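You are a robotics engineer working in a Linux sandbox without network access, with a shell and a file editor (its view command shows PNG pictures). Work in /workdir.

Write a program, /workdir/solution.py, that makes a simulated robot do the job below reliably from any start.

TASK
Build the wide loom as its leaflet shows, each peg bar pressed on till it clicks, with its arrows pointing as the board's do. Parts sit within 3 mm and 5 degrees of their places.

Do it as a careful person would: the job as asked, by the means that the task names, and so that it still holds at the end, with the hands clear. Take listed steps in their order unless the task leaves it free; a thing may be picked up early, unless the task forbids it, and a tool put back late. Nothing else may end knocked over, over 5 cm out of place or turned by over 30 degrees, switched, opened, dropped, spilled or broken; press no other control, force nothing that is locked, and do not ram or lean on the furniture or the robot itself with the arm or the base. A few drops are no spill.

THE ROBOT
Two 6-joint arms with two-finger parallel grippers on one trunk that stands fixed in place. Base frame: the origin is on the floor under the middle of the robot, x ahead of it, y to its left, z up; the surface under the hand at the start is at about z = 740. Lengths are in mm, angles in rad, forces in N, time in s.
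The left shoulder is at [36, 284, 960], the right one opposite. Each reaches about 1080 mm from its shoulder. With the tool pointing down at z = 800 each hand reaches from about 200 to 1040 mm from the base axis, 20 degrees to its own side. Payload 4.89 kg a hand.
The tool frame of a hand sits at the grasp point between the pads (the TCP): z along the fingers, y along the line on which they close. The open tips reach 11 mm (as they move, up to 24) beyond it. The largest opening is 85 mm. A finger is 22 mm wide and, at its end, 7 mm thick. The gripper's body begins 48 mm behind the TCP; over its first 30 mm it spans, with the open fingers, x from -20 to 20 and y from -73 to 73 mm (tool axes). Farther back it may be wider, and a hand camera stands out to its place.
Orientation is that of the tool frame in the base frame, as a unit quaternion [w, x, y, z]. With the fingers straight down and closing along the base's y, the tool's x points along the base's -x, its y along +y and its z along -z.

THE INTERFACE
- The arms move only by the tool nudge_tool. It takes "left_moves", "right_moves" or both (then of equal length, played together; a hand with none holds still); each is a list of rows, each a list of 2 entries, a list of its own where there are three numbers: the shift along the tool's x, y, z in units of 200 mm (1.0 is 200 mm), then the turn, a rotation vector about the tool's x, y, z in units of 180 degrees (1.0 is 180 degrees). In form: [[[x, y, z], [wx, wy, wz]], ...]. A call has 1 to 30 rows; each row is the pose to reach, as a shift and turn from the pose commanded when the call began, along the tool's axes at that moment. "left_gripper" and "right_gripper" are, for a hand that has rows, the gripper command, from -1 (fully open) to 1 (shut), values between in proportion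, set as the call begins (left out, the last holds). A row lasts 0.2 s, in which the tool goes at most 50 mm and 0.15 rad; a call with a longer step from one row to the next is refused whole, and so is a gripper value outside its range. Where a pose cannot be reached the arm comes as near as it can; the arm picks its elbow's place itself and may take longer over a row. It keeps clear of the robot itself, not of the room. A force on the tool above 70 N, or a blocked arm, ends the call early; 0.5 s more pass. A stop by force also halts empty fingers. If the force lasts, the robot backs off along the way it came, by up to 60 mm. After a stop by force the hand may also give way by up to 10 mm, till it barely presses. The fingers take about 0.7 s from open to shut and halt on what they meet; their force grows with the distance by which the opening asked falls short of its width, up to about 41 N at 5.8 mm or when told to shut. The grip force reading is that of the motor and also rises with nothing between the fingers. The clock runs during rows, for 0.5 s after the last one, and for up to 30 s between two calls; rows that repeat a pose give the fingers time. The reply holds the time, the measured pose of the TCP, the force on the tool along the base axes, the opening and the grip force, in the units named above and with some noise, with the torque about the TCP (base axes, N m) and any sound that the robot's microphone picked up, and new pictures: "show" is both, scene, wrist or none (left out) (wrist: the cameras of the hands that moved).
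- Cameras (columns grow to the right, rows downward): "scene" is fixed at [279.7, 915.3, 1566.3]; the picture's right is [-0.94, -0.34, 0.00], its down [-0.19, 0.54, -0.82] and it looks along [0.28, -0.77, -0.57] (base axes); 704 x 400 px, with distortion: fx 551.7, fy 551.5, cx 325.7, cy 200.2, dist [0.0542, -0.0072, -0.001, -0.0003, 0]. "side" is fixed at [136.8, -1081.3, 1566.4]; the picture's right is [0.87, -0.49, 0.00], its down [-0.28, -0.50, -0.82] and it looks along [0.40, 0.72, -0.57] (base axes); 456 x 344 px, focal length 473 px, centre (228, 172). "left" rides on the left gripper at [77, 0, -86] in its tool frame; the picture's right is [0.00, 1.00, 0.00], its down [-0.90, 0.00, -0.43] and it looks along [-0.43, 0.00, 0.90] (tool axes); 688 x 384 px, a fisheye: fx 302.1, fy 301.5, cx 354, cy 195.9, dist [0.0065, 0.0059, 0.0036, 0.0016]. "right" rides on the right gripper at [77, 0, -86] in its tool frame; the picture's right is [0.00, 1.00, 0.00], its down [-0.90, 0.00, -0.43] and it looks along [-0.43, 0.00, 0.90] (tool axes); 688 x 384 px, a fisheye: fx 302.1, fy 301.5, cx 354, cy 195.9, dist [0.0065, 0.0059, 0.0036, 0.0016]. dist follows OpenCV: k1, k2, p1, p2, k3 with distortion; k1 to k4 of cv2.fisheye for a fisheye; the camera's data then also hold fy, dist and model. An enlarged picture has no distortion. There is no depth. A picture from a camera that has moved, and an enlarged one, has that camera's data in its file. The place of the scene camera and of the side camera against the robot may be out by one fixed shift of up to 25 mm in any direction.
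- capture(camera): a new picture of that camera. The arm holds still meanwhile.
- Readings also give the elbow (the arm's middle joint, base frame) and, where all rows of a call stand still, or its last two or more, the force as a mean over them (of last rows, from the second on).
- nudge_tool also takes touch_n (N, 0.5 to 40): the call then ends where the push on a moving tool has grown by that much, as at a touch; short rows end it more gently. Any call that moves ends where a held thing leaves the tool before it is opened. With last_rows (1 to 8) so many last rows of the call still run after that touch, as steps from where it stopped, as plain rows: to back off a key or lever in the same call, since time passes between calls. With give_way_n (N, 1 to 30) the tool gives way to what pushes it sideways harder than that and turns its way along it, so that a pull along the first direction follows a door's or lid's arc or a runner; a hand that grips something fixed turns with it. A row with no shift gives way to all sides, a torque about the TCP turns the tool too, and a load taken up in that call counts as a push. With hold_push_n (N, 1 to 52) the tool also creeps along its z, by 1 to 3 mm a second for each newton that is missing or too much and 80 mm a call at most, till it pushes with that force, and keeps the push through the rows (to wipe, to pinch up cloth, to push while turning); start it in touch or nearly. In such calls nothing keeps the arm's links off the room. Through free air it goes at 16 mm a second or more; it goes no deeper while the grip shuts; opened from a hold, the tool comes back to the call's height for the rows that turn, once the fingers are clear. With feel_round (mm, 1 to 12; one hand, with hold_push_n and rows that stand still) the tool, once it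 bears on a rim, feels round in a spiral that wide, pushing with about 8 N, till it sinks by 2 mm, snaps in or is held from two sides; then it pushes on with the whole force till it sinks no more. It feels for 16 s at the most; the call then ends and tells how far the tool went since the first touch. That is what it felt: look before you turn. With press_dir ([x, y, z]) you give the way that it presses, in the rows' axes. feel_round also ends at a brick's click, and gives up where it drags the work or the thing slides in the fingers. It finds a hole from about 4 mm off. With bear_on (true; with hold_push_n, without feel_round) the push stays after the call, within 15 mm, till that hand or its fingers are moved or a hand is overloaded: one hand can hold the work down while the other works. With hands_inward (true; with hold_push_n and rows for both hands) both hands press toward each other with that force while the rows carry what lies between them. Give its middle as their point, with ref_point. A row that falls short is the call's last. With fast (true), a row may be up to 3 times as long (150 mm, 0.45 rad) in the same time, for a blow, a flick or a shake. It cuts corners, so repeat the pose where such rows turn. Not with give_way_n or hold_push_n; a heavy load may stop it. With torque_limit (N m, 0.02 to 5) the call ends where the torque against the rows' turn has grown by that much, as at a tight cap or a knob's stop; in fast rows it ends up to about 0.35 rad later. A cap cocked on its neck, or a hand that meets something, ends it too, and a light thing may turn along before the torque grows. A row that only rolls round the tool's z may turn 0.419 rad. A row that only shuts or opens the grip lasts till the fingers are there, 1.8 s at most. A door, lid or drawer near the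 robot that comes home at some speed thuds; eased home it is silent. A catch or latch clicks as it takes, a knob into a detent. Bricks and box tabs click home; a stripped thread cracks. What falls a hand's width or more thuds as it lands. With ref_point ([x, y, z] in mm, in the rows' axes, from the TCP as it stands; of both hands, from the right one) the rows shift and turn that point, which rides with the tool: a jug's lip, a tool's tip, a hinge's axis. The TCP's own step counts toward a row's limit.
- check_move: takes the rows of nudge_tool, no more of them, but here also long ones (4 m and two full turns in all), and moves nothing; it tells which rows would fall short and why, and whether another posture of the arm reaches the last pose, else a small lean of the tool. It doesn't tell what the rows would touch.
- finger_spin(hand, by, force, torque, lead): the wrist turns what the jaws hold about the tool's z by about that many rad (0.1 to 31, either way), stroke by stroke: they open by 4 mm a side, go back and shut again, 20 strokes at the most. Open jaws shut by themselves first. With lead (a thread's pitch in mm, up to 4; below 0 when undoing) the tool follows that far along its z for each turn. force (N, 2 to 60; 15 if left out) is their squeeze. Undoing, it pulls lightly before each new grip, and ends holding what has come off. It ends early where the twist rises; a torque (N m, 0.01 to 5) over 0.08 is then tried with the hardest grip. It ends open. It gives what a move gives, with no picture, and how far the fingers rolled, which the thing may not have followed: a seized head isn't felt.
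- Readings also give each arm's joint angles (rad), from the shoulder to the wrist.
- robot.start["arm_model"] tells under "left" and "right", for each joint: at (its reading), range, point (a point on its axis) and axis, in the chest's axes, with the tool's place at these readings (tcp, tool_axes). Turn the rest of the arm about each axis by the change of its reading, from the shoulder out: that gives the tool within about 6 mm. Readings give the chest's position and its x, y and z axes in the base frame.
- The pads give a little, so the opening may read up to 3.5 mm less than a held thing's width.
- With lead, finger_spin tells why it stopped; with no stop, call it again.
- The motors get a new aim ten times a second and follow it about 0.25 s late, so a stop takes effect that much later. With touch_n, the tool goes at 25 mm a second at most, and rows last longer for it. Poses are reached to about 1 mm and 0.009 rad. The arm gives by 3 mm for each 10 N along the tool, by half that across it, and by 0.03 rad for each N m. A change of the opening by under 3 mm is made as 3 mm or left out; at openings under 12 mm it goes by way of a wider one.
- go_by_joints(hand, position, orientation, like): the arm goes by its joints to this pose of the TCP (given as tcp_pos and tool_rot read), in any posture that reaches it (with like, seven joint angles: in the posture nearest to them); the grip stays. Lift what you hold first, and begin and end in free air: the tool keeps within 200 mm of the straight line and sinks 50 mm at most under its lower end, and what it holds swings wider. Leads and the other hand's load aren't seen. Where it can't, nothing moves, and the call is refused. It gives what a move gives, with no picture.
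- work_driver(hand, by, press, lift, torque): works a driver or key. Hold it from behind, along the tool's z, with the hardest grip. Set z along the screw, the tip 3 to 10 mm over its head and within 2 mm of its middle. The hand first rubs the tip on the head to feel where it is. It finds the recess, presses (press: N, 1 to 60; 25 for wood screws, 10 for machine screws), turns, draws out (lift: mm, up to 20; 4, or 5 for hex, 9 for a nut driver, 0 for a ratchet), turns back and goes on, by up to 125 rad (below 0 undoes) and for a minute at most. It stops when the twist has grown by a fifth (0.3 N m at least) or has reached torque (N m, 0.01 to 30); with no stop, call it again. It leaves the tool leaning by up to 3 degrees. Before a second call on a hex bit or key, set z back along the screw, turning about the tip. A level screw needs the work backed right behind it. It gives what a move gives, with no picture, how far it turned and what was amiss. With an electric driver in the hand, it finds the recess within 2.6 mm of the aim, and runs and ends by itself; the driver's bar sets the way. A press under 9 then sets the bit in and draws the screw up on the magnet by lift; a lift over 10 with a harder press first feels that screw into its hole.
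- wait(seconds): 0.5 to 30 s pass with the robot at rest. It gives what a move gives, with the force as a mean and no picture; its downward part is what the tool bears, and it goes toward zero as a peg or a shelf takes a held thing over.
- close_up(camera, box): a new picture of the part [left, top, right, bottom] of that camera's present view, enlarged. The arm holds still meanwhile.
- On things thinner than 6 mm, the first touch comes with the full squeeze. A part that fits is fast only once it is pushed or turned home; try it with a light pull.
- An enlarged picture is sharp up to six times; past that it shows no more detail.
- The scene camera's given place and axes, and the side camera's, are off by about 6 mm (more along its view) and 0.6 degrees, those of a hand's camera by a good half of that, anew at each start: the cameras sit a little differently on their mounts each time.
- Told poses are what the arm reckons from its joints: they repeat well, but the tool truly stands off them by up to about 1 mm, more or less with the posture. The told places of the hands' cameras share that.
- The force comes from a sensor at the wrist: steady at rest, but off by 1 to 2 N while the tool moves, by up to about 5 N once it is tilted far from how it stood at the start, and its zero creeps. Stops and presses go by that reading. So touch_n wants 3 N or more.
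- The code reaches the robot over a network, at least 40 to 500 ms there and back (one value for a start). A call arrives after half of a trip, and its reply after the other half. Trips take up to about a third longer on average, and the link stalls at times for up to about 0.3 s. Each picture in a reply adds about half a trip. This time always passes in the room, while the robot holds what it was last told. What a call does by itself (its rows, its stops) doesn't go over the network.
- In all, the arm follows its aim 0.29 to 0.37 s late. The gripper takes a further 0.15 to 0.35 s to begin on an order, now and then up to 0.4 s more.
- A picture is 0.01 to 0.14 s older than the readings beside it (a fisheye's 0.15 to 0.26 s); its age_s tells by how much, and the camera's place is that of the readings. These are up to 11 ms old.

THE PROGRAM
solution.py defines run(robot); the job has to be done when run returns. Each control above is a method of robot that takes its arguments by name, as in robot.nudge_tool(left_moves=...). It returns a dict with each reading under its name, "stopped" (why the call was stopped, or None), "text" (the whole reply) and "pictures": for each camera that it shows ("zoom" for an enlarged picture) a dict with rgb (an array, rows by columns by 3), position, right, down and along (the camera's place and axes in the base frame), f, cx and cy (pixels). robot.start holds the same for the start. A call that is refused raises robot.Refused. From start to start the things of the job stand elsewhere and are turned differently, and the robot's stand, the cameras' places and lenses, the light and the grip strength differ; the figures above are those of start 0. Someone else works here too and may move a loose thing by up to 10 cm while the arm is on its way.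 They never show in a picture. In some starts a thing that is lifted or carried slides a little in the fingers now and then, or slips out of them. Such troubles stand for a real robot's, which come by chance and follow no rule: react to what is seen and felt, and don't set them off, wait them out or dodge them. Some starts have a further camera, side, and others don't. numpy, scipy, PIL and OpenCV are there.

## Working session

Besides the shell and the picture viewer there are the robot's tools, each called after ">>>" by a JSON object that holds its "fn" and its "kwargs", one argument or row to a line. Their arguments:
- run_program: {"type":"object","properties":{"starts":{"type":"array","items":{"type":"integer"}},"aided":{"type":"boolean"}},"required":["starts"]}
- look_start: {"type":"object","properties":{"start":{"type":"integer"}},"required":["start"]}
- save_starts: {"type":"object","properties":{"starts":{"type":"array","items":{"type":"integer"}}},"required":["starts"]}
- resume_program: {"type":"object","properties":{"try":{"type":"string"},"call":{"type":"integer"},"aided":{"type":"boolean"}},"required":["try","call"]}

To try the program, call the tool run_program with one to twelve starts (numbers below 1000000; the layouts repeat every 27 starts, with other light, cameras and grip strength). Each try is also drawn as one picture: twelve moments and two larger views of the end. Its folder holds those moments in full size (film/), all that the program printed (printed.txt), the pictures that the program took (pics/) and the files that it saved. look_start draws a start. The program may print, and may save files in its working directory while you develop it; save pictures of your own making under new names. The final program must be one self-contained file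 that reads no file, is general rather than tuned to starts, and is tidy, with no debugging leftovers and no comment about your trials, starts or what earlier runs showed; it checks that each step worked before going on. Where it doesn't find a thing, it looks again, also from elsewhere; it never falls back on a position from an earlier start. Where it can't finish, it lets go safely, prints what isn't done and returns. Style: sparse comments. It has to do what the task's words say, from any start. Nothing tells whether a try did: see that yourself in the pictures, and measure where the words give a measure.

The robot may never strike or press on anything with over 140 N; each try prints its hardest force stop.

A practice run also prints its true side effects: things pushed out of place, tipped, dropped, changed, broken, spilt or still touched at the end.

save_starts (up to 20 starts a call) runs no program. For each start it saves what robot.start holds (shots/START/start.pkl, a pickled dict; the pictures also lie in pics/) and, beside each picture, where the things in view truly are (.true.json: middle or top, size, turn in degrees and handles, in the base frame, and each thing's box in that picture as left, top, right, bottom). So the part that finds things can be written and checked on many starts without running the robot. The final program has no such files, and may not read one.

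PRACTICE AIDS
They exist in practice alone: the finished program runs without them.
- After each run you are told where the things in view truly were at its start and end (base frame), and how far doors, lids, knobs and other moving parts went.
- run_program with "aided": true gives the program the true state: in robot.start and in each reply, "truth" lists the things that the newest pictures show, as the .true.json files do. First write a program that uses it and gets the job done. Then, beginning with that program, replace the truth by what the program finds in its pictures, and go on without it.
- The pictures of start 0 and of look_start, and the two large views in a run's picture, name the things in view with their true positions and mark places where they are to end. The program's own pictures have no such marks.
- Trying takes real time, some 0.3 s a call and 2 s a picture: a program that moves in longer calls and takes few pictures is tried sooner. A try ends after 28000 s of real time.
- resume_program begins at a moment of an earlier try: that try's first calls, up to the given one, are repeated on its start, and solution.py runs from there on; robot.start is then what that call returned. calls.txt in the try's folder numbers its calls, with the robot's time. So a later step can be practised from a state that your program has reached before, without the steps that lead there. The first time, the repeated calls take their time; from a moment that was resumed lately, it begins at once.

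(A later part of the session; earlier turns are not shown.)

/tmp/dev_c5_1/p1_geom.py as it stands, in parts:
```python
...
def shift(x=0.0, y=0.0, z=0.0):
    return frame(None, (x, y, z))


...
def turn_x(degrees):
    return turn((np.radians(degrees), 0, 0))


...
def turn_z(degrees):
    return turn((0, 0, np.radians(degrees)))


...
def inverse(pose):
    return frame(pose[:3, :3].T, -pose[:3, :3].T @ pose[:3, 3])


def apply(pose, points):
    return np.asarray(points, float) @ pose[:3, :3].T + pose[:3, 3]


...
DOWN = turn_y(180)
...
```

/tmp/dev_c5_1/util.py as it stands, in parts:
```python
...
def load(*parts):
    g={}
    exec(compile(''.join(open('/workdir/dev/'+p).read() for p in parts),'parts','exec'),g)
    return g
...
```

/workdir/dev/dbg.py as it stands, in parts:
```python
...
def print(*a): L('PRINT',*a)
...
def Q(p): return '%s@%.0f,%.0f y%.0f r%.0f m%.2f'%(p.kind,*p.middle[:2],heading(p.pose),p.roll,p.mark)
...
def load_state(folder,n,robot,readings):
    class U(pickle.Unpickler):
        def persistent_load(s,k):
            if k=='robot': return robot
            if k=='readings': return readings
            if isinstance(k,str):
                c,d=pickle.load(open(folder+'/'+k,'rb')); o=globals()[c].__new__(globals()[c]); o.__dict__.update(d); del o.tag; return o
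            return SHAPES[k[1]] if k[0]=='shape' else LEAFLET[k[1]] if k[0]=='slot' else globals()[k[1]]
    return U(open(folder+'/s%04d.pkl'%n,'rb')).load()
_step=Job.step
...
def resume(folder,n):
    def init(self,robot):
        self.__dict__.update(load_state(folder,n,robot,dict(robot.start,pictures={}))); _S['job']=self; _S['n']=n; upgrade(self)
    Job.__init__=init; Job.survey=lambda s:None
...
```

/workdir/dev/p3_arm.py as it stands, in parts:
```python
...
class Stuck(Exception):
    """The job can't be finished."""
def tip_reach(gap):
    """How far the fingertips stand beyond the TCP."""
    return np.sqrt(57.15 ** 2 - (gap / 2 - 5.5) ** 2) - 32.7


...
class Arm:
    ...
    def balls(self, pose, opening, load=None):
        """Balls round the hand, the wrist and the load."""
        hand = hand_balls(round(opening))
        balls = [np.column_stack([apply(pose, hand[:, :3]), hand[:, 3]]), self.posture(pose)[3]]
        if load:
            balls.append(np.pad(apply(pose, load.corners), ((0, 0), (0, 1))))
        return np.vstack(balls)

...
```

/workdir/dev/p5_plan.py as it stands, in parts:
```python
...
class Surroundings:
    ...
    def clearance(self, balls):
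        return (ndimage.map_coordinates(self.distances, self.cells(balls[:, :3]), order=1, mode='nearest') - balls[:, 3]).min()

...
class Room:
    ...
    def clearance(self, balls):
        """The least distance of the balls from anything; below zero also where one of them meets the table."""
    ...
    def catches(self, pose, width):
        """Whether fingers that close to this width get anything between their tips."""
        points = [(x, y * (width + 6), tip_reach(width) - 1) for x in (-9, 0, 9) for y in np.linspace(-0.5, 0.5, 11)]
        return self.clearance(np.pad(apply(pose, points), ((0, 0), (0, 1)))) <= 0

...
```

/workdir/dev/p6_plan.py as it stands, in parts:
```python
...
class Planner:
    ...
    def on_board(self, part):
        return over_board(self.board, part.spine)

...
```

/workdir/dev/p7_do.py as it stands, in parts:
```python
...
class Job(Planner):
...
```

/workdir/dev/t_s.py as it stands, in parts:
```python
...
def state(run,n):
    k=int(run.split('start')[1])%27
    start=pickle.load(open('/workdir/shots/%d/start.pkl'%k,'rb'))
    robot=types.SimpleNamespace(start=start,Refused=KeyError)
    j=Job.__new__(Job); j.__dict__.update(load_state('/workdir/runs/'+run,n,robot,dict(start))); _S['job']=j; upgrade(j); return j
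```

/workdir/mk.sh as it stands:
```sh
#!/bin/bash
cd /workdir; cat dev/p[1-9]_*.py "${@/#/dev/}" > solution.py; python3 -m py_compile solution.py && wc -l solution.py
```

>>> {"fn": "resume_program", "kwargs": {
  "try": "029_start56",
  "call": 419,
  "aided": true
}}

```text
start 56: the program crashed; ended at 1539 s after 184 calls; force stops 0; side effects: none; picture: runs/031_start56/film.png
truly, at the start (base frame, mm): loom board middle [679.0, -28.0, 755.0], turned -87.0 degrees; stud rail middle [804.0, -92.0, 748.0], turned -8.0 degrees; stud rail middle [850.0, 275.0, 748.0], turned 177.0 degrees; stud rail middle [852.0, -86.0, 748.0], turned -3.0 degrees; stud rail middle [830.0, 78.0, 748.0], turned -6.0 degrees; pink peg bar middle [453.0, -33.0, 748.0], turned -177.0 degrees; pink peg bar middle [465.0, 262.0, 748.0], turned 74.0 degrees; teal peg bar middle [467.0, -246.0, 748.0], turned 40.0 degrees; teal peg bar middle [693.0, 310.0, 748.0], turned -79.0 degrees; yellow peg bar middle [675.0, -247.0, 748.0], turned 170.0 degrees; yellow peg bar middle [622.0, 183.0, 748.0], turned 10.0 degrees; teal peg bar middle [498.0, -93.0, 748.0], turned 171.0 degrees; teal peg bar middle [711.0, 177.0, 753.0], turned -80.0 degrees; pink peg bar middle [500.0, 130.0, 748.0], turned -120.0 degrees; pink peg bar middle [724.0, -329.0, 748.0], turned 169.0 degrees; small gear middle [716.0, -405.0, 768.0], turned -90.0 degrees
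truly, at the end (base frame, mm): loom board middle [680.0, -22.0, 755.0], turned -86.0 degrees; stud rail middle [684.0, -47.0, 768.0], turned -86.0 degrees; stud rail middle [677.0, 53.0, 768.0], turned -86.0 degrees; stud rail middle [687.0, -97.0, 768.0], turned -86.0 degrees; stud rail middle [680.0, 3.0, 768.0], turned 94.0 degrees; pink peg bar middle [453.0, -33.0, 748.0], turned -177.0 degrees; pink peg bar middle [465.0, 262.0, 748.0], turned 74.0 degrees; teal peg bar middle [662.0, -78.0, 785.0], turned -86.0 degrees; teal peg bar middle [655.0, 21.0, 785.0], turned -85.0 degrees; yellow peg bar middle [685.0, -67.0, 785.0], turned -85.0 degrees; yellow peg bar middle [678.0, 33.0, 785.0], turned -86.0 degrees; teal peg bar middle [698.0, 17.0, 791.0], turned -86.0 degrees; teal peg bar middle [703.0, 25.0, 785.0], turned -86.0 degrees; pink peg bar middle [500.0, 130.0, 748.0], turned -120.0 degrees; pink peg bar middle [724.0, -329.0, 748.0], turned 169.0 degrees; loom leaflet middle [977.0, -34.0, 873.0], turned -90.0 degrees
Traceback (most recent call last):
  File "solution.py", line 1799, in run
    try: _run(Counting(robot))
         ~~~~^^^^^^^^^^^^^^^^^
  File "solution.py", line 1690, in run
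    stage()
    ~~~~~^^
  File "solution.py", line 1682, in build
    self.persist(self.step, 12)
    ~~~~~~~~~~~~^^^^^^^^^^^^^^^
  File "solution.py", line 1671, in persist
    return action()
  File "solution.py", line 1812, in step
    _s2(self)
    ~~~^^^^^^
  File "solution.py", line 1781, in step
    Pk(open('s%04d.pkl'%_S['n'],'wb')).dump(self.__dict__); return _step(self)
                                                                   ~~~~~^^^^^^
  File "solution.py", line 1722, in g
    try: r=f(self,*a,**k)
           ~^^^^^^^^^^^^^
  File "solution.py", line 1625, in step
    self.take_next()
    ~~~~~~~~~~~~~~^^
  File "solution.py", line 1630, in take_next
    return self.look_afresh()
           ~~~~~~~~~~~~~~~~^^
  File "solution.py", line 1652, in look_afresh
    self.remap()
    ~~~~~~~~~~^^
  File "solution.py", line 1288, in remap
    self.surroundings = Surroundings(self.overheads, self.ever_seen)
                        ~~~~~~~~~~~~^^^^^^^^^^^^^^^^^^^^^^^^^^^^^^^^
  File "solution.py", line 930, in __init__
    state[cv2.dilate(overhead.mask([part.corners for part in parts]), disc(13)) > 0] = 2
                     ~~~~~~~~~~~~~^^^^^^^^^^^^^^^^^^^^^^^^^^^^^^^^^^
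  File "solution.py", line 247, in mask
    mask = np.zeros(self.rgb.shape[:2], np.uint8)
                    ^^^^^^^^
AttributeError: 'Overhead' object has no attribute 'rgb'
```

```bash
cd /workdir && grep -v "   fit \|settle" runs/031_start56/log.txt | cut -c1-150 | head -130
```

```text
 963.4 #419 PICK left teal@699,11 y94 r70 m4.00 use 3 cost 343 [709 3 826 lean 0]
 981.1 #425 FORGET teal@694,81 y94 r70 m0.00
 983.0 #426    feel 4 -> True [ 0.1 -0.1  4.1]
 990.3 #428    gap 0.0/0.0
 996.0 #431 look [694.  81.] left [689 69 901 lean 0] loose 5 miss {'teal': 1}
1002.1 #433 look [694.  81.] left [682 87 900 lean 0] loose 5 miss {'teal': 1}
1007.4 #435 look [694.  81.] left [702 91 900 lean 0] loose 5 miss {'teal': 1}
1007.4 #435 LOCATE teal teal@698,13 y-86 r-71 m0.71 z50 pitch -0 11.7s
1007.4 #435 PICK left teal@698,13 y-86 r-71 m4.00 use 3 cost 442 [708 19 825 lean 0]
1037.4 #441 FORGET teal@693,83 y-86 r-71 m0.00
1039.1 #442    feel 4 -> True [-0.1  0.1  5. ]
1046.4 #444    gap 0.0/0.0
1051.7 #447 look [693.  83.] left [689 71 900 lean 0] loose 5 miss {'teal': 1}
1056.8 #449 look [693.  83.] left [682 89 900 lean 0] loose 5 miss {'teal': 1}
1062.6 #451 look [693.  83.] left [702 93 900 lean 0] loose 5 miss {'teal': 1}
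1062.6 #451 LOCATE teal teal@698,16 y-86 r-71 m0.74 z50 pitch -0 12.5s
1062.6 #451 PICK left teal@698,16 y-86 r-71 m4.00 use 3 cost 544 [709 17 825 lean 0]
1090.5 #458 FORGET teal@693,86 y-86 r-71 m0.00
1092.2 #459    feel 4 -> True [-0.2 -0.1  4.1]
1099.5 #461    gap 0.0/0.0
1108.1 #465 look [693.  86.] left [689 73 900 lean 0] loose 5 miss {'teal': 1}
1114.0 #467 look [693.  86.] left [682 92 900 lean 0] loose 5 miss {'teal': 1}
1119.3 #469 look [693.  86.] left [701 95 900 lean 0] loose 5 miss {'teal': 1}
1119.3 #469 LOCATE teal teal@698,16 y-86 r-72 m0.71 z50 pitch -0 13.5s
1119.3 #469 PICK left teal@698,16 y-86 r-72 m4.00 use 3 cost 623 [709 17 825 lean 0]
1161.6 #477 FORGET teal@718,18 y-86 r-72 m0.00
1163.2 #478    feel 4 -> True [-0.2  0.1  5.3]
1167.1 #480    gap 0.0/0.0
1171.5 #483 look [718.  18.] left [713 5 900 lean 0] loose 5 miss {'teal': 1}
1177.2 #485 look [718.  18.] left [706 25 900 lean 0] loose 5 miss {'teal': 1}
1182.9 #487 look [718.  18.] left [727 27 899 lean 0] loose 5 miss {'teal': 1}
1182.9 #487 LOCATE teal teal@698,16 y-86 r-72 m0.75 z50 pitch -0 8.5s
1182.9 #487 PICK left teal@698,16 y-86 r-72 m4.00 use 3 cost 751 [708 16 825 lean 0]
1210.1 #495 FORGET teal@693,85 y-86 r-72 m0.00
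1212.0 #496    feel 4 -> True [-0.1 -0.3  4.6]
1219.3 #498    gap 0.0/0.0
1228.1 #502 look [693.  85.] left [688 74 900 lean 0] loose 5 miss {'teal': 1}
1233.7 #504 look [693.  85.] left [682 91 900 lean 0] loose 5 miss {'teal': 1}
1239.0 #506 look [693.  85.] left [700 96 899 lean 0] loose 5 miss {'teal': 1}
1239.0 #506 LOCATE teal teal@698,16 y-86 r-71 m0.71 z51 pitch -1 8.8s
1239.0 #506 PICK left teal@698,16 y-86 r-71 m4.00 use 3 cost 831 [708 26 826 lean 0]
1275.0 #515 FORGET teal@743,19 y-86 r-71 m0.00
1277.0 #516    feel 4 -> True [0.3 0.1 4.6]
1282.7 #518    gap 0.0/0.0
1287.1 #521 look [743.  19.] left [737 7 900 lean 0] loose 5 miss {'teal': 1}
1292.5 #523 look [743.  19.] left [732 26 900 lean 0] loose 5 miss {'teal': 1}
1298.2 #525 look [743.  19.] left [752 29 899 lean 0] loose 5 miss {'teal': 1}
1298.2 #525 LOCATE teal teal@698,16 y-86 r-72 m0.73 z50 pitch 0 15.5s
1298.2 #525 PICK left teal@698,16 y-86 r-72 m4.00 use 3 cost 935 [708 17 825 lean 0]
1334.8 #531 FORGET teal@718,17 y-86 r-72 m0.00
1336.6 #532    feel 4 -> True [-0.2  0.1  5. ]
1340.6 #534    gap 0.0/0.0
1351.4 #538 look [718.  17.] left [713 5 900 lean 0] loose 5 miss {'teal': 1}
1357.1 #540 look [718.  17.] left [706 24 900 lean 0] loose 5 miss {'teal': 1}
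1362.8 #542 look [718.  17.] left [727 27 900 lean 0] loose 5 miss {'teal': 1}
1362.8 #542 LOCATE teal teal@698,16 y-86 r-71 m0.73 z50 pitch -0 9.2s
1362.8 #542 PICK left teal@698,16 y-86 r-71 m4.00 use 3 cost 1054 [708 17 825 lean 0]
1390.3 #548 FORGET teal@693,85 y-86 r-71 m0.00
1392.1 #549    feel 4 -> True [-0.3  0.1  5.7]
1399.4 #551    gap 0.0/0.0
1405.0 #554 look [693.  85.] left [690 73 900 lean 0] loose 5 miss {'teal': 1}
1410.8 #556 look [693.  85.] left [682 92 900 lean 0] loose 5 miss {'teal': 1}
1416.0 #558 look [693.  85.] left [700 96 900 lean 0] loose 5 miss {'teal': 1}
1416.0 #558 LOCATE teal teal@698,17 y-86 r-71 m0.73 z50 pitch -0 9.3s
1435.4 #561 look [ 468. -245.] right [464 -247 870 lean 0] loose 6 miss {}
1435.4 #561 PICK right teal@468,-245 y40 r90 m1.89 use 1 cost 64 [486 -251 761 lean 30]
1454.0 #568    gap 67.1/67.3
1454.0 #568 PUT teal@465,-145 y-150 r0 m0.00 [463 -162 769 lean 60]
1470.1 #572    feel 5 -> True [ 0.2 -0.2  6.8]
1481.1 #577 look [ 465. -145.] right [462 -148 870 lean 0] loose 6 miss {}
1481.1 #577 PICK right teal@466,-145 y-150 r-0 m1.84 use 0 cost 9 [457 -149 778 lean 0]
1497.0 #584    gap 67.1/67.3
1497.0 #584 INSTALL teal [ 55. -24.]
1514.4 #593    feel 7 -> True [ 0.3 -0.2  7. ]
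1518.3 #595    press
1525.3 #598    feel 7 -> True [0.1 0.3 9.5]
1525.3 #599    heard snap
1527.3 #599    feel 14 -> True [ 0.8  0.4 12.7]
1529.2 #600 PRINT Fitted part 9 of 14 (teal)
1538.8 #603 look [698.  17.] left [686 24 900 lean 0] loose 5 miss {}
1538.8 #603 FORGET teal@698,17 y-86 r-71 m4.00
1538.8 #603 !! step AttributeError 'Overhead' object has no attribute 'rgb'
1538.8 #603 Traceback (most recent call last):
  File "solution.py", line 1799, in run
    try: _run(Counting(robot))
         ~~~~^^^^^^^^^^^^^^^^^
  File "solution.py", line 1690, in run
    stage()
    ~~~~~^^
  File "solution.py", line 1682, in build
    self.persist(self.step, 12)
    ~~~~~~~~~~~~^^^^^^^^^^^^^^^
  File "solution.py", line 1671, in persist
    return action()
  File "solution.py", line 1812, in step
    _s2(self)
    ~~~^^^^^^
  File "solution.py", line 1781, in step
    Pk(open('s%04d.pkl'%_S['n'],'wb')).dump(self.__dict__); return _step(self)
                                                                   ~~~~~^^^^^^
  File "solution.py", line 1722, in g
    try: r=f(self,*a,**k)
           ~^^^^^^^^^^^^^
  File "solution.py", line 1625, in step
    self.take_next()
    ~~~~~~~~~~~~~~^^
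  File "solution.py", line 1630, in take_next
    return self.look_afresh()
           ~~~~~~~~~~~~~~~~^^
  File "solution.py", line 1652, in look_afresh
    self.remap()
    ~~~~~~~~~~^^
  File "solution.py", line 1288, in remap
    self.surroundings = Surroundings(self.overheads, self.ever_seen)
                        ~~~~~~~~~~~~^^^^^^^^^^^^^^^^^^^^^^^^^^^^^^^^
  File "solution.py", line 930, in __init__
    state[cv2.dilate(overhead.mask([part.corners for part in parts]), disc(13)) > 0] = 2
                     ~~~~~~~~~~~~~^^^^^^^^^^^^^^^^^^^^^^^^^^^^^^^^^^
  File "solution.py", line 247, in mask
    mask = np.zeros(self.rgb.shape[:2], np.uint8)
                    ^^^^^^^^
AttributeError: 'Overhead' object has no attribute 'rgb'
```

View /workdir/runs/031_start56/film.png

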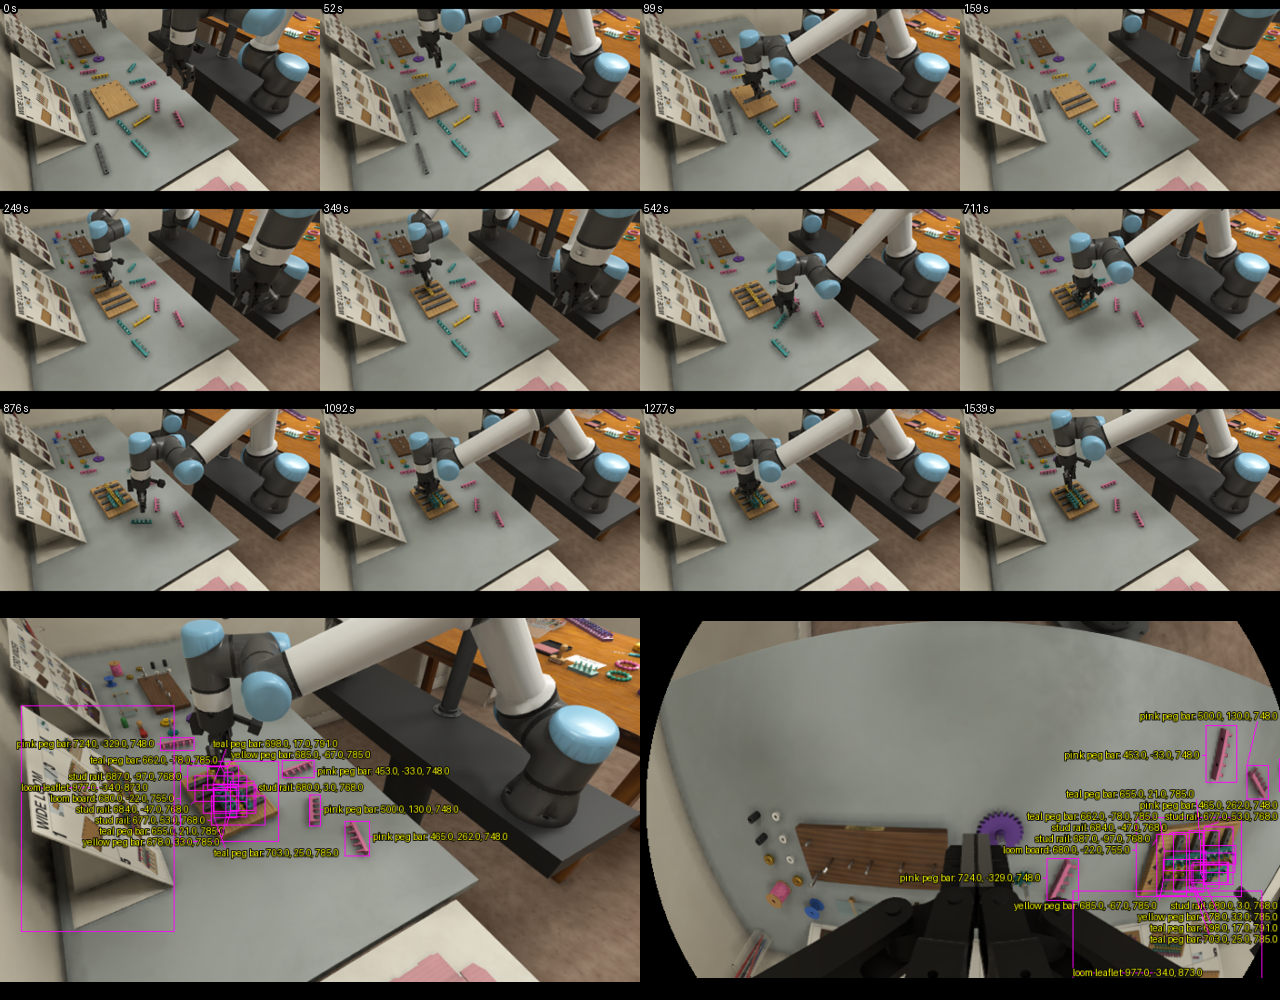

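```bash
cd /workdir && cat dev/show.py; cat dev/t_s.py; ls runs/031_start56 | tr '\n' ' ' | cut -c1-1500; python3 dev/show.py 2 700 031_start56: 423 451 455 558
```

```text
import sys,pickle,glob,cv2,numpy as np
sys.path.insert(0,'/workdir'); from mont import mont
def rgb(run,n):
    d=pickle.load(open(glob.glob('/workdir/runs/%s*/v%04d.pkl'%(run,n))[0],'rb')); im=cv2.imdecode(d["jpg"],1)[:,:,::-1].copy()
    cv2.putText(im,'%s #%d'%(run,n),(5,20),0,0.6,(0,0,255),2); return im
if __name__=='__main__':
    cols,w=int(sys.argv[1]),int(sys.argv[2]); ims=[]
    for a in sys.argv[3:]:
        if a.isdigit(): ims.append(rgb(run,int(a)))
        else: run=a.rstrip(':')
    mont(ims,'/workdir/pics/a.png',cols,w)
import sys,os,pickle,types,glob,time
os.chdir('/workdir'); os.makedirs('/tmp/w',exist_ok=True)
src=''.join(open(f).read() for f in sorted(glob.glob('dev/p[1-9]_*.py')))+open('dev/dbg.py').read()
os.chdir('/tmp/w'); exec(compile(src,'sol','exec'),globals()); os.chdir('/workdir')
print=_print
def state(run,n):
    k=int(run.split('start')[1])%27
    start=pickle.load(open('/workdir/shots/%d/start.pkl'%k,'rb'))
    robot=types.SimpleNamespace(start=start,Refused=KeyError)
    j=Job.__new__(Job); j.__dict__.update(load_state('/workdir/runs/'+run,n,robot,dict(start))); _S['job']=j; upgrade(j); return j
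big1.pkl big2.pkl big3.pkl big4.pkl big5.pkl calls.txt film film.png log.txt pics printed.txt s0419.pkl s0428.pkl s0435.pkl s0444.pkl s0451.pkl s0461.pkl s0469.pkl s0480.pkl s0487.pkl s0498.pkl s0506.pkl s0518.pkl s0525.pkl s0534.pkl s0542.pkl s0551.pkl s0558.pkl s0561.pkl s0568.pkl s0574.pkl s0577.pkl s0584.pkl s0600.pkl solution.py v0423.pkl v0431.pkl v0433.pkl v0435.pkl v0439.pkl v0447.pkl v0449.pkl v0451.pkl v0455.pkl v0465.pkl v0467.pkl v0469.pkl v0474.pkl v0483.pkl v0485.pkl v0487.pkl v0491.pkl v0502.pkl v0504.pkl v0506.pkl v0511.pkl v0521.pkl v0523.pkl v0525.pkl v0529.pkl v0538.pkl v0540.pkl v0542.pkl v0546.pkl v0554.pkl v0556.pkl v0558.pkl v0561.pkl v0564.pkl v0577.pkl v0580.pkl v0586.pkl v0589.pkl v0603.pkl 
```

View /workdir/pics/a.png

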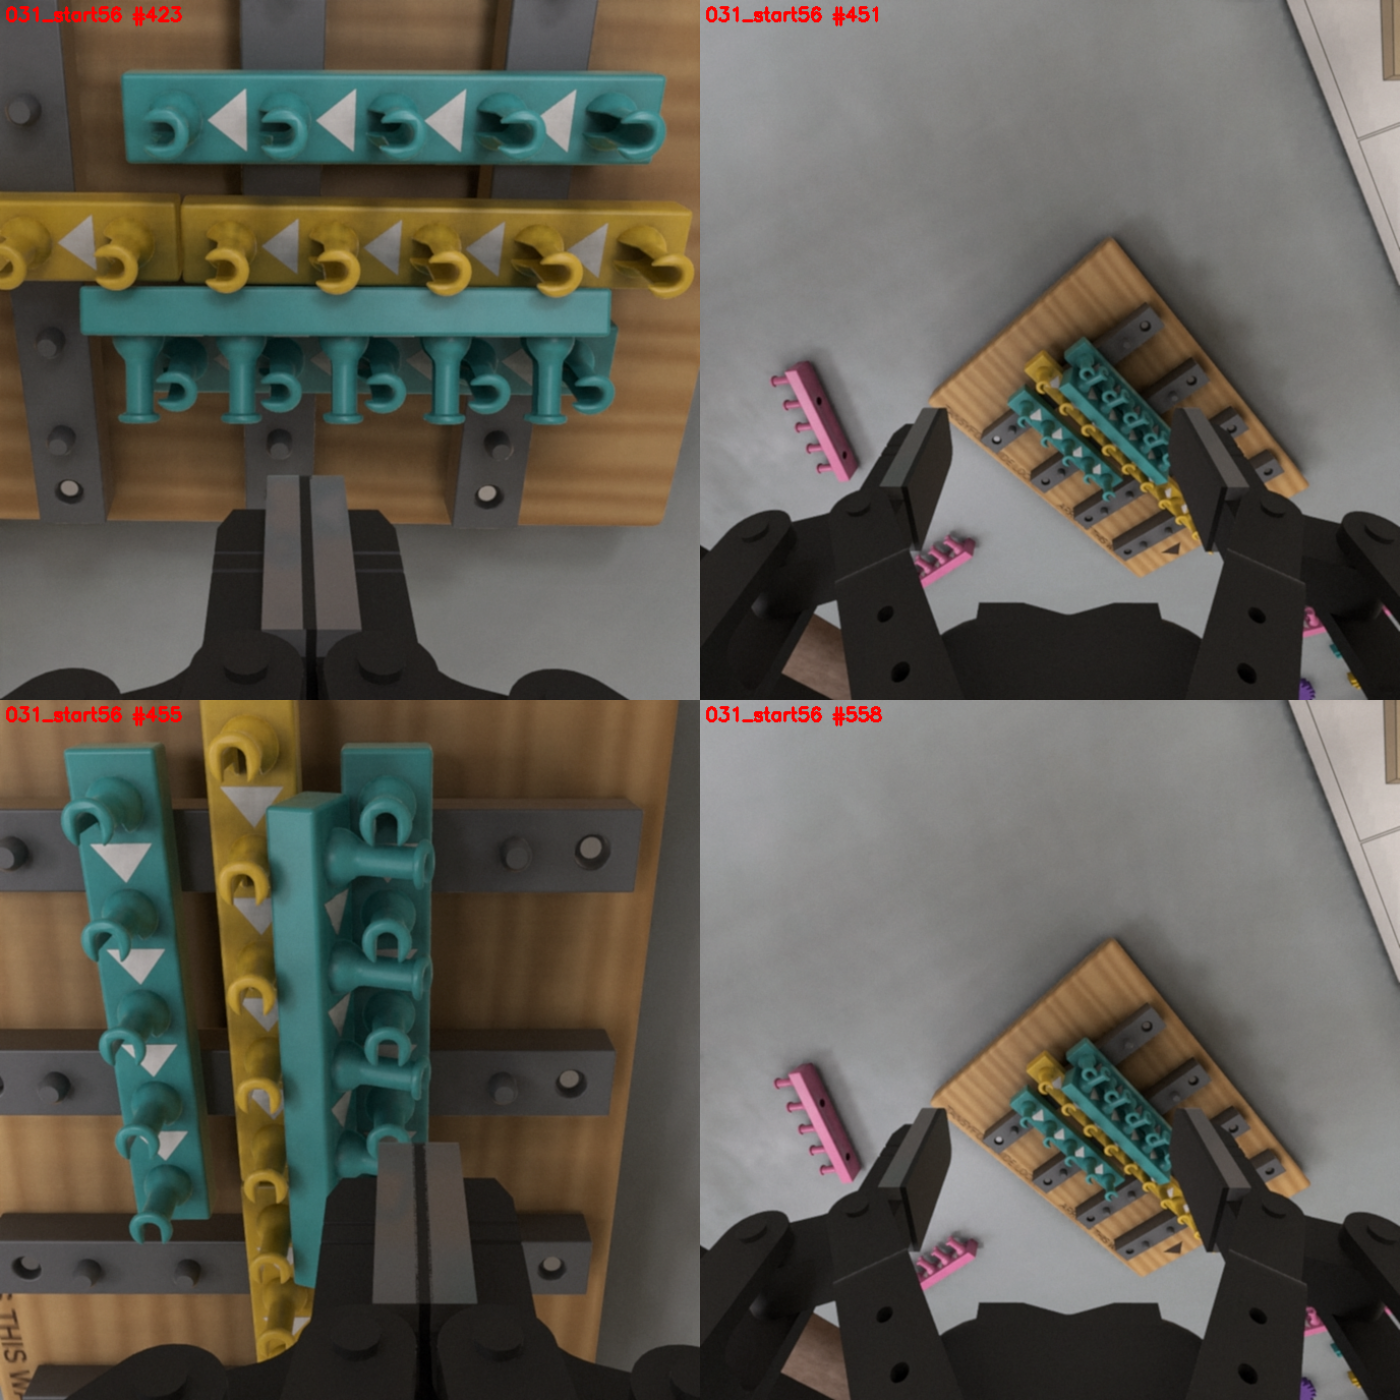

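```bash
cd /workdir && python3 - <<'EOF'
s=open('dev/dbg.py').read()
s=s.replace("o.__dict__.update(d); del o.tag; return o","o.__dict__.update(d); del o.tag\n                if c=='Overhead': o.rgb=np.zeros(o.seen.shape+(3,),np.float32)\n                return o")
open('dev/dbg.py','w').write(s)
EOF
cat > dev/res.py <<'EOF'

resume('/workdir/runs/029_start56',526)
_s2=Job.step
def step(self):
    if not _S.get('popped'): _S['popped']=1; self.heard['pop']=2
    if _S['n']>526+450: raise Stuck('test over (too long)')
    _s2(self)
Job.step=step
EOF
./mk.sh dbg.py res.py; python3 - <<'EOF'
import pickle,glob,re
for n in (516,522,526):
    f=glob.glob('/workdir/runs/029_start56/v%04d.pkl'%n)
    if f:
        d=pickle.load(open(f[0],'rb'))
        print(n,[(t.get('name'),t.get('middle'),t.get('turn')) for t in (d['truth'] or []) if 'bar' in t.get('name','') and t.get('middle',[0,0,0])[2]>770])
EOF
```

```text
1816 solution.py
516 []
522 []
526 []
```

>>> {"fn": "resume_program", "kwargs": {
  "try": "029_start56",
  "call": 526,
  "aided": true
}}

```text
start 56: the program ran to its end; ended at 2118 s after 339 calls; force stops 0; side effects: none; picture: runs/032_start56/film.png
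truly, at the start (base frame, mm): loom board middle [679.0, -28.0, 755.0], turned -87.0 degrees; stud rail middle [804.0, -92.0, 748.0], turned -8.0 degrees; stud rail middle [850.0, 275.0, 748.0], turned 177.0 degrees; stud rail middle [852.0, -86.0, 748.0], turned -3.0 degrees; stud rail middle [830.0, 78.0, 748.0], turned -6.0 degrees; pink peg bar middle [453.0, -33.0, 748.0], turned -177.0 degrees; pink peg bar middle [465.0, 262.0, 748.0], turned 74.0 degrees; teal peg bar middle [467.0, -246.0, 748.0], turned 40.0 degrees; teal peg bar middle [693.0, 310.0, 748.0], turned -79.0 degrees; yellow peg bar middle [675.0, -247.0, 748.0], turned 170.0 degrees; yellow peg bar middle [622.0, 183.0, 748.0], turned 10.0 degrees; teal peg bar middle [498.0, -93.0, 748.0], turned 171.0 degrees; teal peg bar middle [711.0, 177.0, 753.0], turned -80.0 degrees; pink peg bar middle [500.0, 130.0, 748.0], turned -120.0 degrees; pink peg bar middle [724.0, -329.0, 748.0], turned 169.0 degrees; small gear middle [716.0, -405.0, 768.0], turned -90.0 degrees
truly, at the end (base frame, mm): loom board middle [674.0, -22.0, 755.0], turned -85.0 degrees; stud rail middle [679.0, -47.0, 768.0], turned -85.0 degrees; stud rail middle [671.0, 53.0, 768.0], turned -85.0 degrees; stud rail middle [683.0, -97.0, 768.0], turned -85.0 degrees; stud rail middle [675.0, 3.0, 768.0], turned 95.0 degrees; pink peg bar middle [624.0, 29.0, 785.0], turned -85.0 degrees; pink peg bar middle [728.0, -63.0, 785.0], turned -86.0 degrees; teal peg bar middle [705.0, -75.0, 785.0], turned -86.0 degrees; teal peg bar middle [649.0, 21.0, 785.0], turned -85.0 degrees; yellow peg bar middle [681.0, -67.0, 785.0], turned -85.0 degrees; yellow peg bar middle [672.0, 33.0, 785.0], turned -85.0 degrees; teal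 peg bar middle [657.0, -79.0, 785.0], turned -85.0 degrees; teal peg bar middle [697.0, 25.0, 785.0], turned -85.0 degrees; pink peg bar middle [720.0, 37.0, 785.0], turned -85.0 degrees; pink peg bar middle [633.0, -71.0, 785.0], turned -86.0 degrees; large gear middle [616.0, -455.0, 767.0], turned -90.0 degrees
fitted 14 []
```

```bash
cd /workdir && grep -v "settle" runs/032_start56/log.txt | cut -c1-150 | head -75; grep -c . runs/032_start56/log.txt; grep "PRINT\|MEND\|MISPL" runs/032_start56/log.txt
```

```text
1305.3 #526 MEND Counter({'pop': 2})
1313.8 #529 look [678. -21.] right [665 -31 910 lean 0] loose 6 miss {}
1313.8 #529    fit board (0.3 -0.0 -0.0 | -0.0 -0.0 0.0) 0.79 1635
1313.8 #529    fit rail (0.0 0.0 -0.0 | -0.0 0.0 -0.0) 0.91 117
1313.8 #529    fit rail (0.4 -0.0 -0.0 | -0.0 0.0 0.0) 0.75 126
1313.8 #529    fit rail (-0.1 0.0 -0.0 | -0.0 0.0 -0.0) 0.84 184
1313.8 #529    fit rail (-0.2 0.1 -0.0 | 0.0 0.0 0.0) 0.98 185
1313.8 #529    fit yellow (0.2 0.3 0.0 | 0.0 -0.0 0.4) 0.99 207
1313.8 #529    fit yellow (-2.5 -5.7 0.0 | 0.0 -0.0 1.3) 0.61 88
1313.8 #529    fit teal (-0.1 0.6 -0.0 | 0.0 0.0 0.5) 0.89 182
1313.8 #529    fit teal (-0.1 -3.8 0.0 | 0.0 -0.0 11.3) 0.96 123
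1313.8 #529 MISPLACED [('yellow', array([-55.,   0.])), ('teal', array([-45.,  24.]))]
1324.4 #532 look [698.  25.] left [694 13 901 lean 0] loose 6 miss {'yellow': 1, 'teal': 1}
1331.3 #534 look [698.  25.] left [687 32 900 lean 0] loose 6 miss {'yellow': 1, 'teal': 1}
1337.6 #536 look [698.  25.] left [707 35 900 lean 0] loose 6 miss {'yellow': 1, 'teal': 1}
1337.6 #536 LOCATE yellow yellow@662,32 y-83 r24 m0.77 z48 pitch -2 11.7s
1337.6 #536 LOCATE teal teal@693,24 y-73 r1 m0.88 z46 pitch -2 10.3s
1337.6 #536 PICK left teal@693,24 y-73 r1 m4.00 use 0 cost 125 [696 14 810 lean 2]
1372.1 #540    fit teal (-0.2 0.1 -0.0 | 0.0 -0.0 -0.1) 0.94 384
1383.8 #546    gap 67.1/67.3
1383.8 #546 PUT teal@700,265 y-60 r0 m0.00 [705 257 778 lean 0]
1394.2 #549    feel 5 -> True [ 0.3 -0.5  8.5]
1402.2 #553 look [662.  32.] left [659 35 871 lean 0] loose 8 miss {}
1402.2 #553 PICK left yellow@662,32 y-83 r24 m4.00 use 2 cost 201 [667 43 809 lean 28]
1409.2 #556    fit yellow (-0.3 1.4 -0.6 | 0.0 -0.3 -0.7) 0.88 323
1417.7 #560    gap 67.1/67.3
1417.7 #560 PUT yellow@855,300 y-120 r90 m0.00 [847 317 762 lean 38]
1429.7 #563    feel 5 -> True [ 0.5 -0.1  5.5]
1437.0 #567 look [855. 300.] left [851 300 870 lean 0] loose 8 miss {}
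1437.0 #567 PICK left yellow@857,299 y-121 r90 m1.65 use 1 cost 67 [849 316 761 lean 30]
1444.1 #570    fit yellow (0.1 -0.0 -0.2 | -0.0 0.2 -0.0) 0.92 414
1452.5 #574    gap 67.1/67.3
1452.5 #574 PUT yellow@855,300 y150 r6 m0.00 [858 285 771 lean 54]
1467.1 #578    feel 5 -> True [0.4 0.1 5.1]
1477.6 #583 look [855. 300.] left [851 301 870 lean 0] loose 8 miss {}
1477.6 #583 PICK left yellow@854,300 y150 r-0 m1.85 use 0 cost 10 [863 295 778 lean 0]
1485.0 #586    fit yellow (-0.0 -0.0 -0.0 | 0.0 0.0 0.0) 0.97 393
1493.7 #590    gap 67.1/67.3
1493.7 #590 INSTALL yellow [-55.   0.]
1498.7 #592    fit yellow (-1.5 -0.4 0.0 | -1.2 0.1 0.0) 0.99 275
1498.7 #592    fit board (-0.1 -1.0 -0.0 | -0.0 0.0 0.3) 0.97 1245
1503.3 #595    fit yellow (0.3 0.6 -0.1 | 0.3 -0.3 -0.1) 0.97 273
1503.3 #595    fit board (0.3 0.2 -0.0 | -0.0 0.0 0.0) 0.94 1220
1510.3 #598    feel 7 -> True [-0.1  0.1  6.6]
1514.1 #600    press
1520.4 #603    feel 7 -> True [ 0.3 -0.1  9.2]
1522.5 #604    feel 14 -> True [ 0.6 -0.3 13.5]
1522.5 #605    heard snap
1525.2 #605    feel 22 -> True [ 0.5 -0.2 16. ]
1527.0 #606 PRINT Fitted part 7 of 14 (yellow)
1531.7 #609 look [700. 265.] left [698 266 871 lean 0] loose 7 miss {}
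1531.7 #609 PICK left teal@700,265 y-60 r0 m1.63 use 0 cost 9 [695 274 778 lean 0]
1537.3 #612    fit teal (0.1 0.1 -0.0 | 0.0 0.0 -0.2) 0.95 391
1545.9 #616    gap 67.1/67.3
1545.9 #616 INSTALL teal [-45.  24.]
1549.0 #618    fit teal (-0.7 -0.3 -0.6 | -1.9 -0.1 0.1) 1.00 273
1549.0 #618    fit board (-0.2 -0.1 0.0 | -0.0 0.0 -0.0) 0.96 1545
1553.5 #621    fit teal (0.1 0.1 0.2 | 0.8 -0.2 -0.2) 0.99 274
1553.5 #621    fit board (0.1 0.0 0.0 | -0.0 0.0 0.0) 0.95 1382
1559.3 #623    feel 7 -> True [ 0.3 -0.1  6.6]
1563.2 #625    press
1570.0 #628    feel 7 -> True [-0.3 -0.2  9.4]
1572.0 #629    feel 14 -> True [-0.1 -0.1 13.7]
1574.7 #630    feel 22 -> True [-0.1  0.  17.3]
1574.7 #631    heard snap
1577.8 #631    feel 31 -> True [ 0.6 -0.6 20.1]
1579.7 #632 PRINT Fitted part 8 of 14 (teal)
1584.4 #635 look [576. 199.] left [572 200 870 lean 0] loose 6 miss {}
1584.4 #635 PICK left teal@576,199 y-2 r-0 m1.83 use 0 cost 15 [585 198 778 lean 0]
1591.9 #638    fit teal (-0.0 0.2 -0.0 | 0.0 0.0 -0.2) 0.96 391
1600.3 #642    gap 67.1/67.3
1600.3 #642 INSTALL teal [ 55. -24.]
1604.3 #644    fit teal (-0.2 -0.3 -0.5 | -0.5 0.2 -0.3) 0.98 273
1604.3 #644    fit board (-0.3 0.1 0.0 | -0.0 0.0 -0.1) 0.92 1109
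1608.9 #647    fit teal (-0.0 -0.2 0.5 | -0.4 0.0 0.2) 0.96 274
233
1305.3 #526 MEND Counter({'pop': 2})
1313.8 #529 MISPLACED [('yellow', array([-55.,   0.])), ('teal', array([-45.,  24.]))]
1527.0 #606 PRINT Fitted part 7 of 14 (yellow)
1579.7 #632 PRINT Fitted part 8 of 14 (teal)
1631.4 #657 PRINT Fitted part 9 of 14 (teal)
1726.1 #696 PRINT Fitted part 10 of 14 (teal)
1823.9 #738 PRINT Fitted part 11 of 14 (pink)
1911.8 #778 PRINT Fitted part 12 of 14 (pink)
2006.6 #818 PRINT Fitted part 13 of 14 (pink)
2108.7 #861 PRINT Fitted part 14 of 14 (pink)
2112.8 #864 MISPLACED []
2118.3 #865 PRINT The loom is built.
```

```bash
cd /workdir && cat > /tmp/t1.py <<'EOF'
exec(open('/workdir/dev/t_s.py').read())
for run,n in (('031_start56',419),('031_start56',435),('031_start56',469),('031_start56',558)):
    j=state(run,n)
    bar=[p for p in j.loose if j.on_board(p)][0]
    room=j.room(bar)
    print(n,Q(bar),'caps in board frame',np.round(apply(inverse(j.board)@bar.pose,[(0,0,25.2),(0,0,4.5)]),1))
    out=[]
    for lean,aside,side,depth,x in itertools.product((0,-14,14,-28,28,-42,42),(0,-6,6,-8,8,-9,9,-10,10),(-90,90),(1.7,3,5),(-10,10)):
        angle=lean-bar.roll
        hand=turn_x(angle)@shift(0,aside,tip_reach(73)-depth)@turn_z(side)@DOWN
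        pose=bar.pose@shift(x-0.45,0,25.2)@hand
        c=room.clearance(j.arms[0].balls(pose,73))
        if c>0.1 and side==90: out.append((round(c,1),lean,aside,depth,x,room.catches(pose,67.3)))
    print(sorted(out,reverse=True)[:14])
    print('  not catching',[o for o in sorted(out,reverse=True) if not o[-1]][:14])
EOF
python3 /tmp/t1.py
```

```text
419 teal@699,11 y94 r70 m4.00 caps in board frame [[-37.9  30.5  55. ]
 [-37.8  11.1  47.9]]
[(np.float64(0.8), -28, -10, 1.7, -10, np.False_), (np.float64(0.7), -28, -10, 1.7, 10, np.False_), (np.float64(0.5), -14, -10, 1.7, 10, np.False_), (np.float64(0.5), -14, -10, 1.7, -10, np.False_), (np.float64(0.2), 42, 10, 1.7, -10, np.True_), (np.float64(0.1), -14, -10, 3, -10, np.False_), (np.float64(0.1), -28, -9, 1.7, -10, np.False_)]
  not catching [(np.float64(0.8), -28, -10, 1.7, -10, np.False_), (np.float64(0.7), -28, -10, 1.7, 10, np.False_), (np.float64(0.5), -14, -10, 1.7, 10, np.False_), (np.float64(0.5), -14, -10, 1.7, -10, np.False_), (np.float64(0.1), -14, -10, 3, -10, np.False_), (np.float64(0.1), -28, -9, 1.7, -10, np.False_)]
435 teal@698,13 y-86 r-71 m4.00 caps in board frame [[-40.2  30.4  54.4]
 [-40.2  10.7  47.8]]
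[(np.float64(0.6), 28, 10, 1.7, 10, np.False_), (np.float64(0.5), 14, 10, 1.7, 10, np.False_), (np.float64(0.5), 14, 10, 1.7, -10, np.False_), (np.float64(0.2), 28, 10, 1.7, -10, np.False_)]
  not catching [(np.float64(0.6), 28, 10, 1.7, 10, np.False_), (np.float64(0.5), 14, 10, 1.7, 10, np.False_), (np.float64(0.5), 14, 10, 1.7, -10, np.False_), (np.float64(0.2), 28, 10, 1.7, -10, np.False_)]
469 teal@698,16 y-86 r-72 m4.00 caps in board frame [[-37.8  30.2  54.2]
 [-37.8  10.6  47.8]]
[(np.float64(0.5), 14, 10, 1.7, 10, np.False_), (np.float64(0.4), 14, 10, 1.7, -10, np.False_), (np.float64(0.3), 28, 10, 1.7, 10, np.False_), (np.float64(0.2), 28, 10, 1.7, -10, np.False_)]
  not catching [(np.float64(0.5), 14, 10, 1.7, 10, np.False_), (np.float64(0.4), 14, 10, 1.7, -10, np.False_), (np.float64(0.3), 28, 10, 1.7, 10, np.False_), (np.float64(0.2), 28, 10, 1.7, -10, np.False_)]
558 teal@698,17 y-86 r-71 m4.00 caps in board frame [[-39.1  30.2  54.2]
 [-39.   10.6  47.6]]
[(np.float64(0.3), 28, 10, 1.7, 10, np.False_), (np.float64(0.3), 14, 10, 1.7, 10, np.False_), (np.float64(0.2), 28, 10, 1.7, -10, np.False_), (np.float64(0.2), 14, 10, 1.7, -10, np.False_)]
  not catching [(np.float64(0.3), 28, 10, 1.7, 10, np.False_), (np.float64(0.3), 14, 10, 1.7, 10, np.False_), (np.float64(0.2), 28, 10, 1.7, -10, np.False_), (np.float64(0.2), 14, 10, 1.7, -10, np.False_)]
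```

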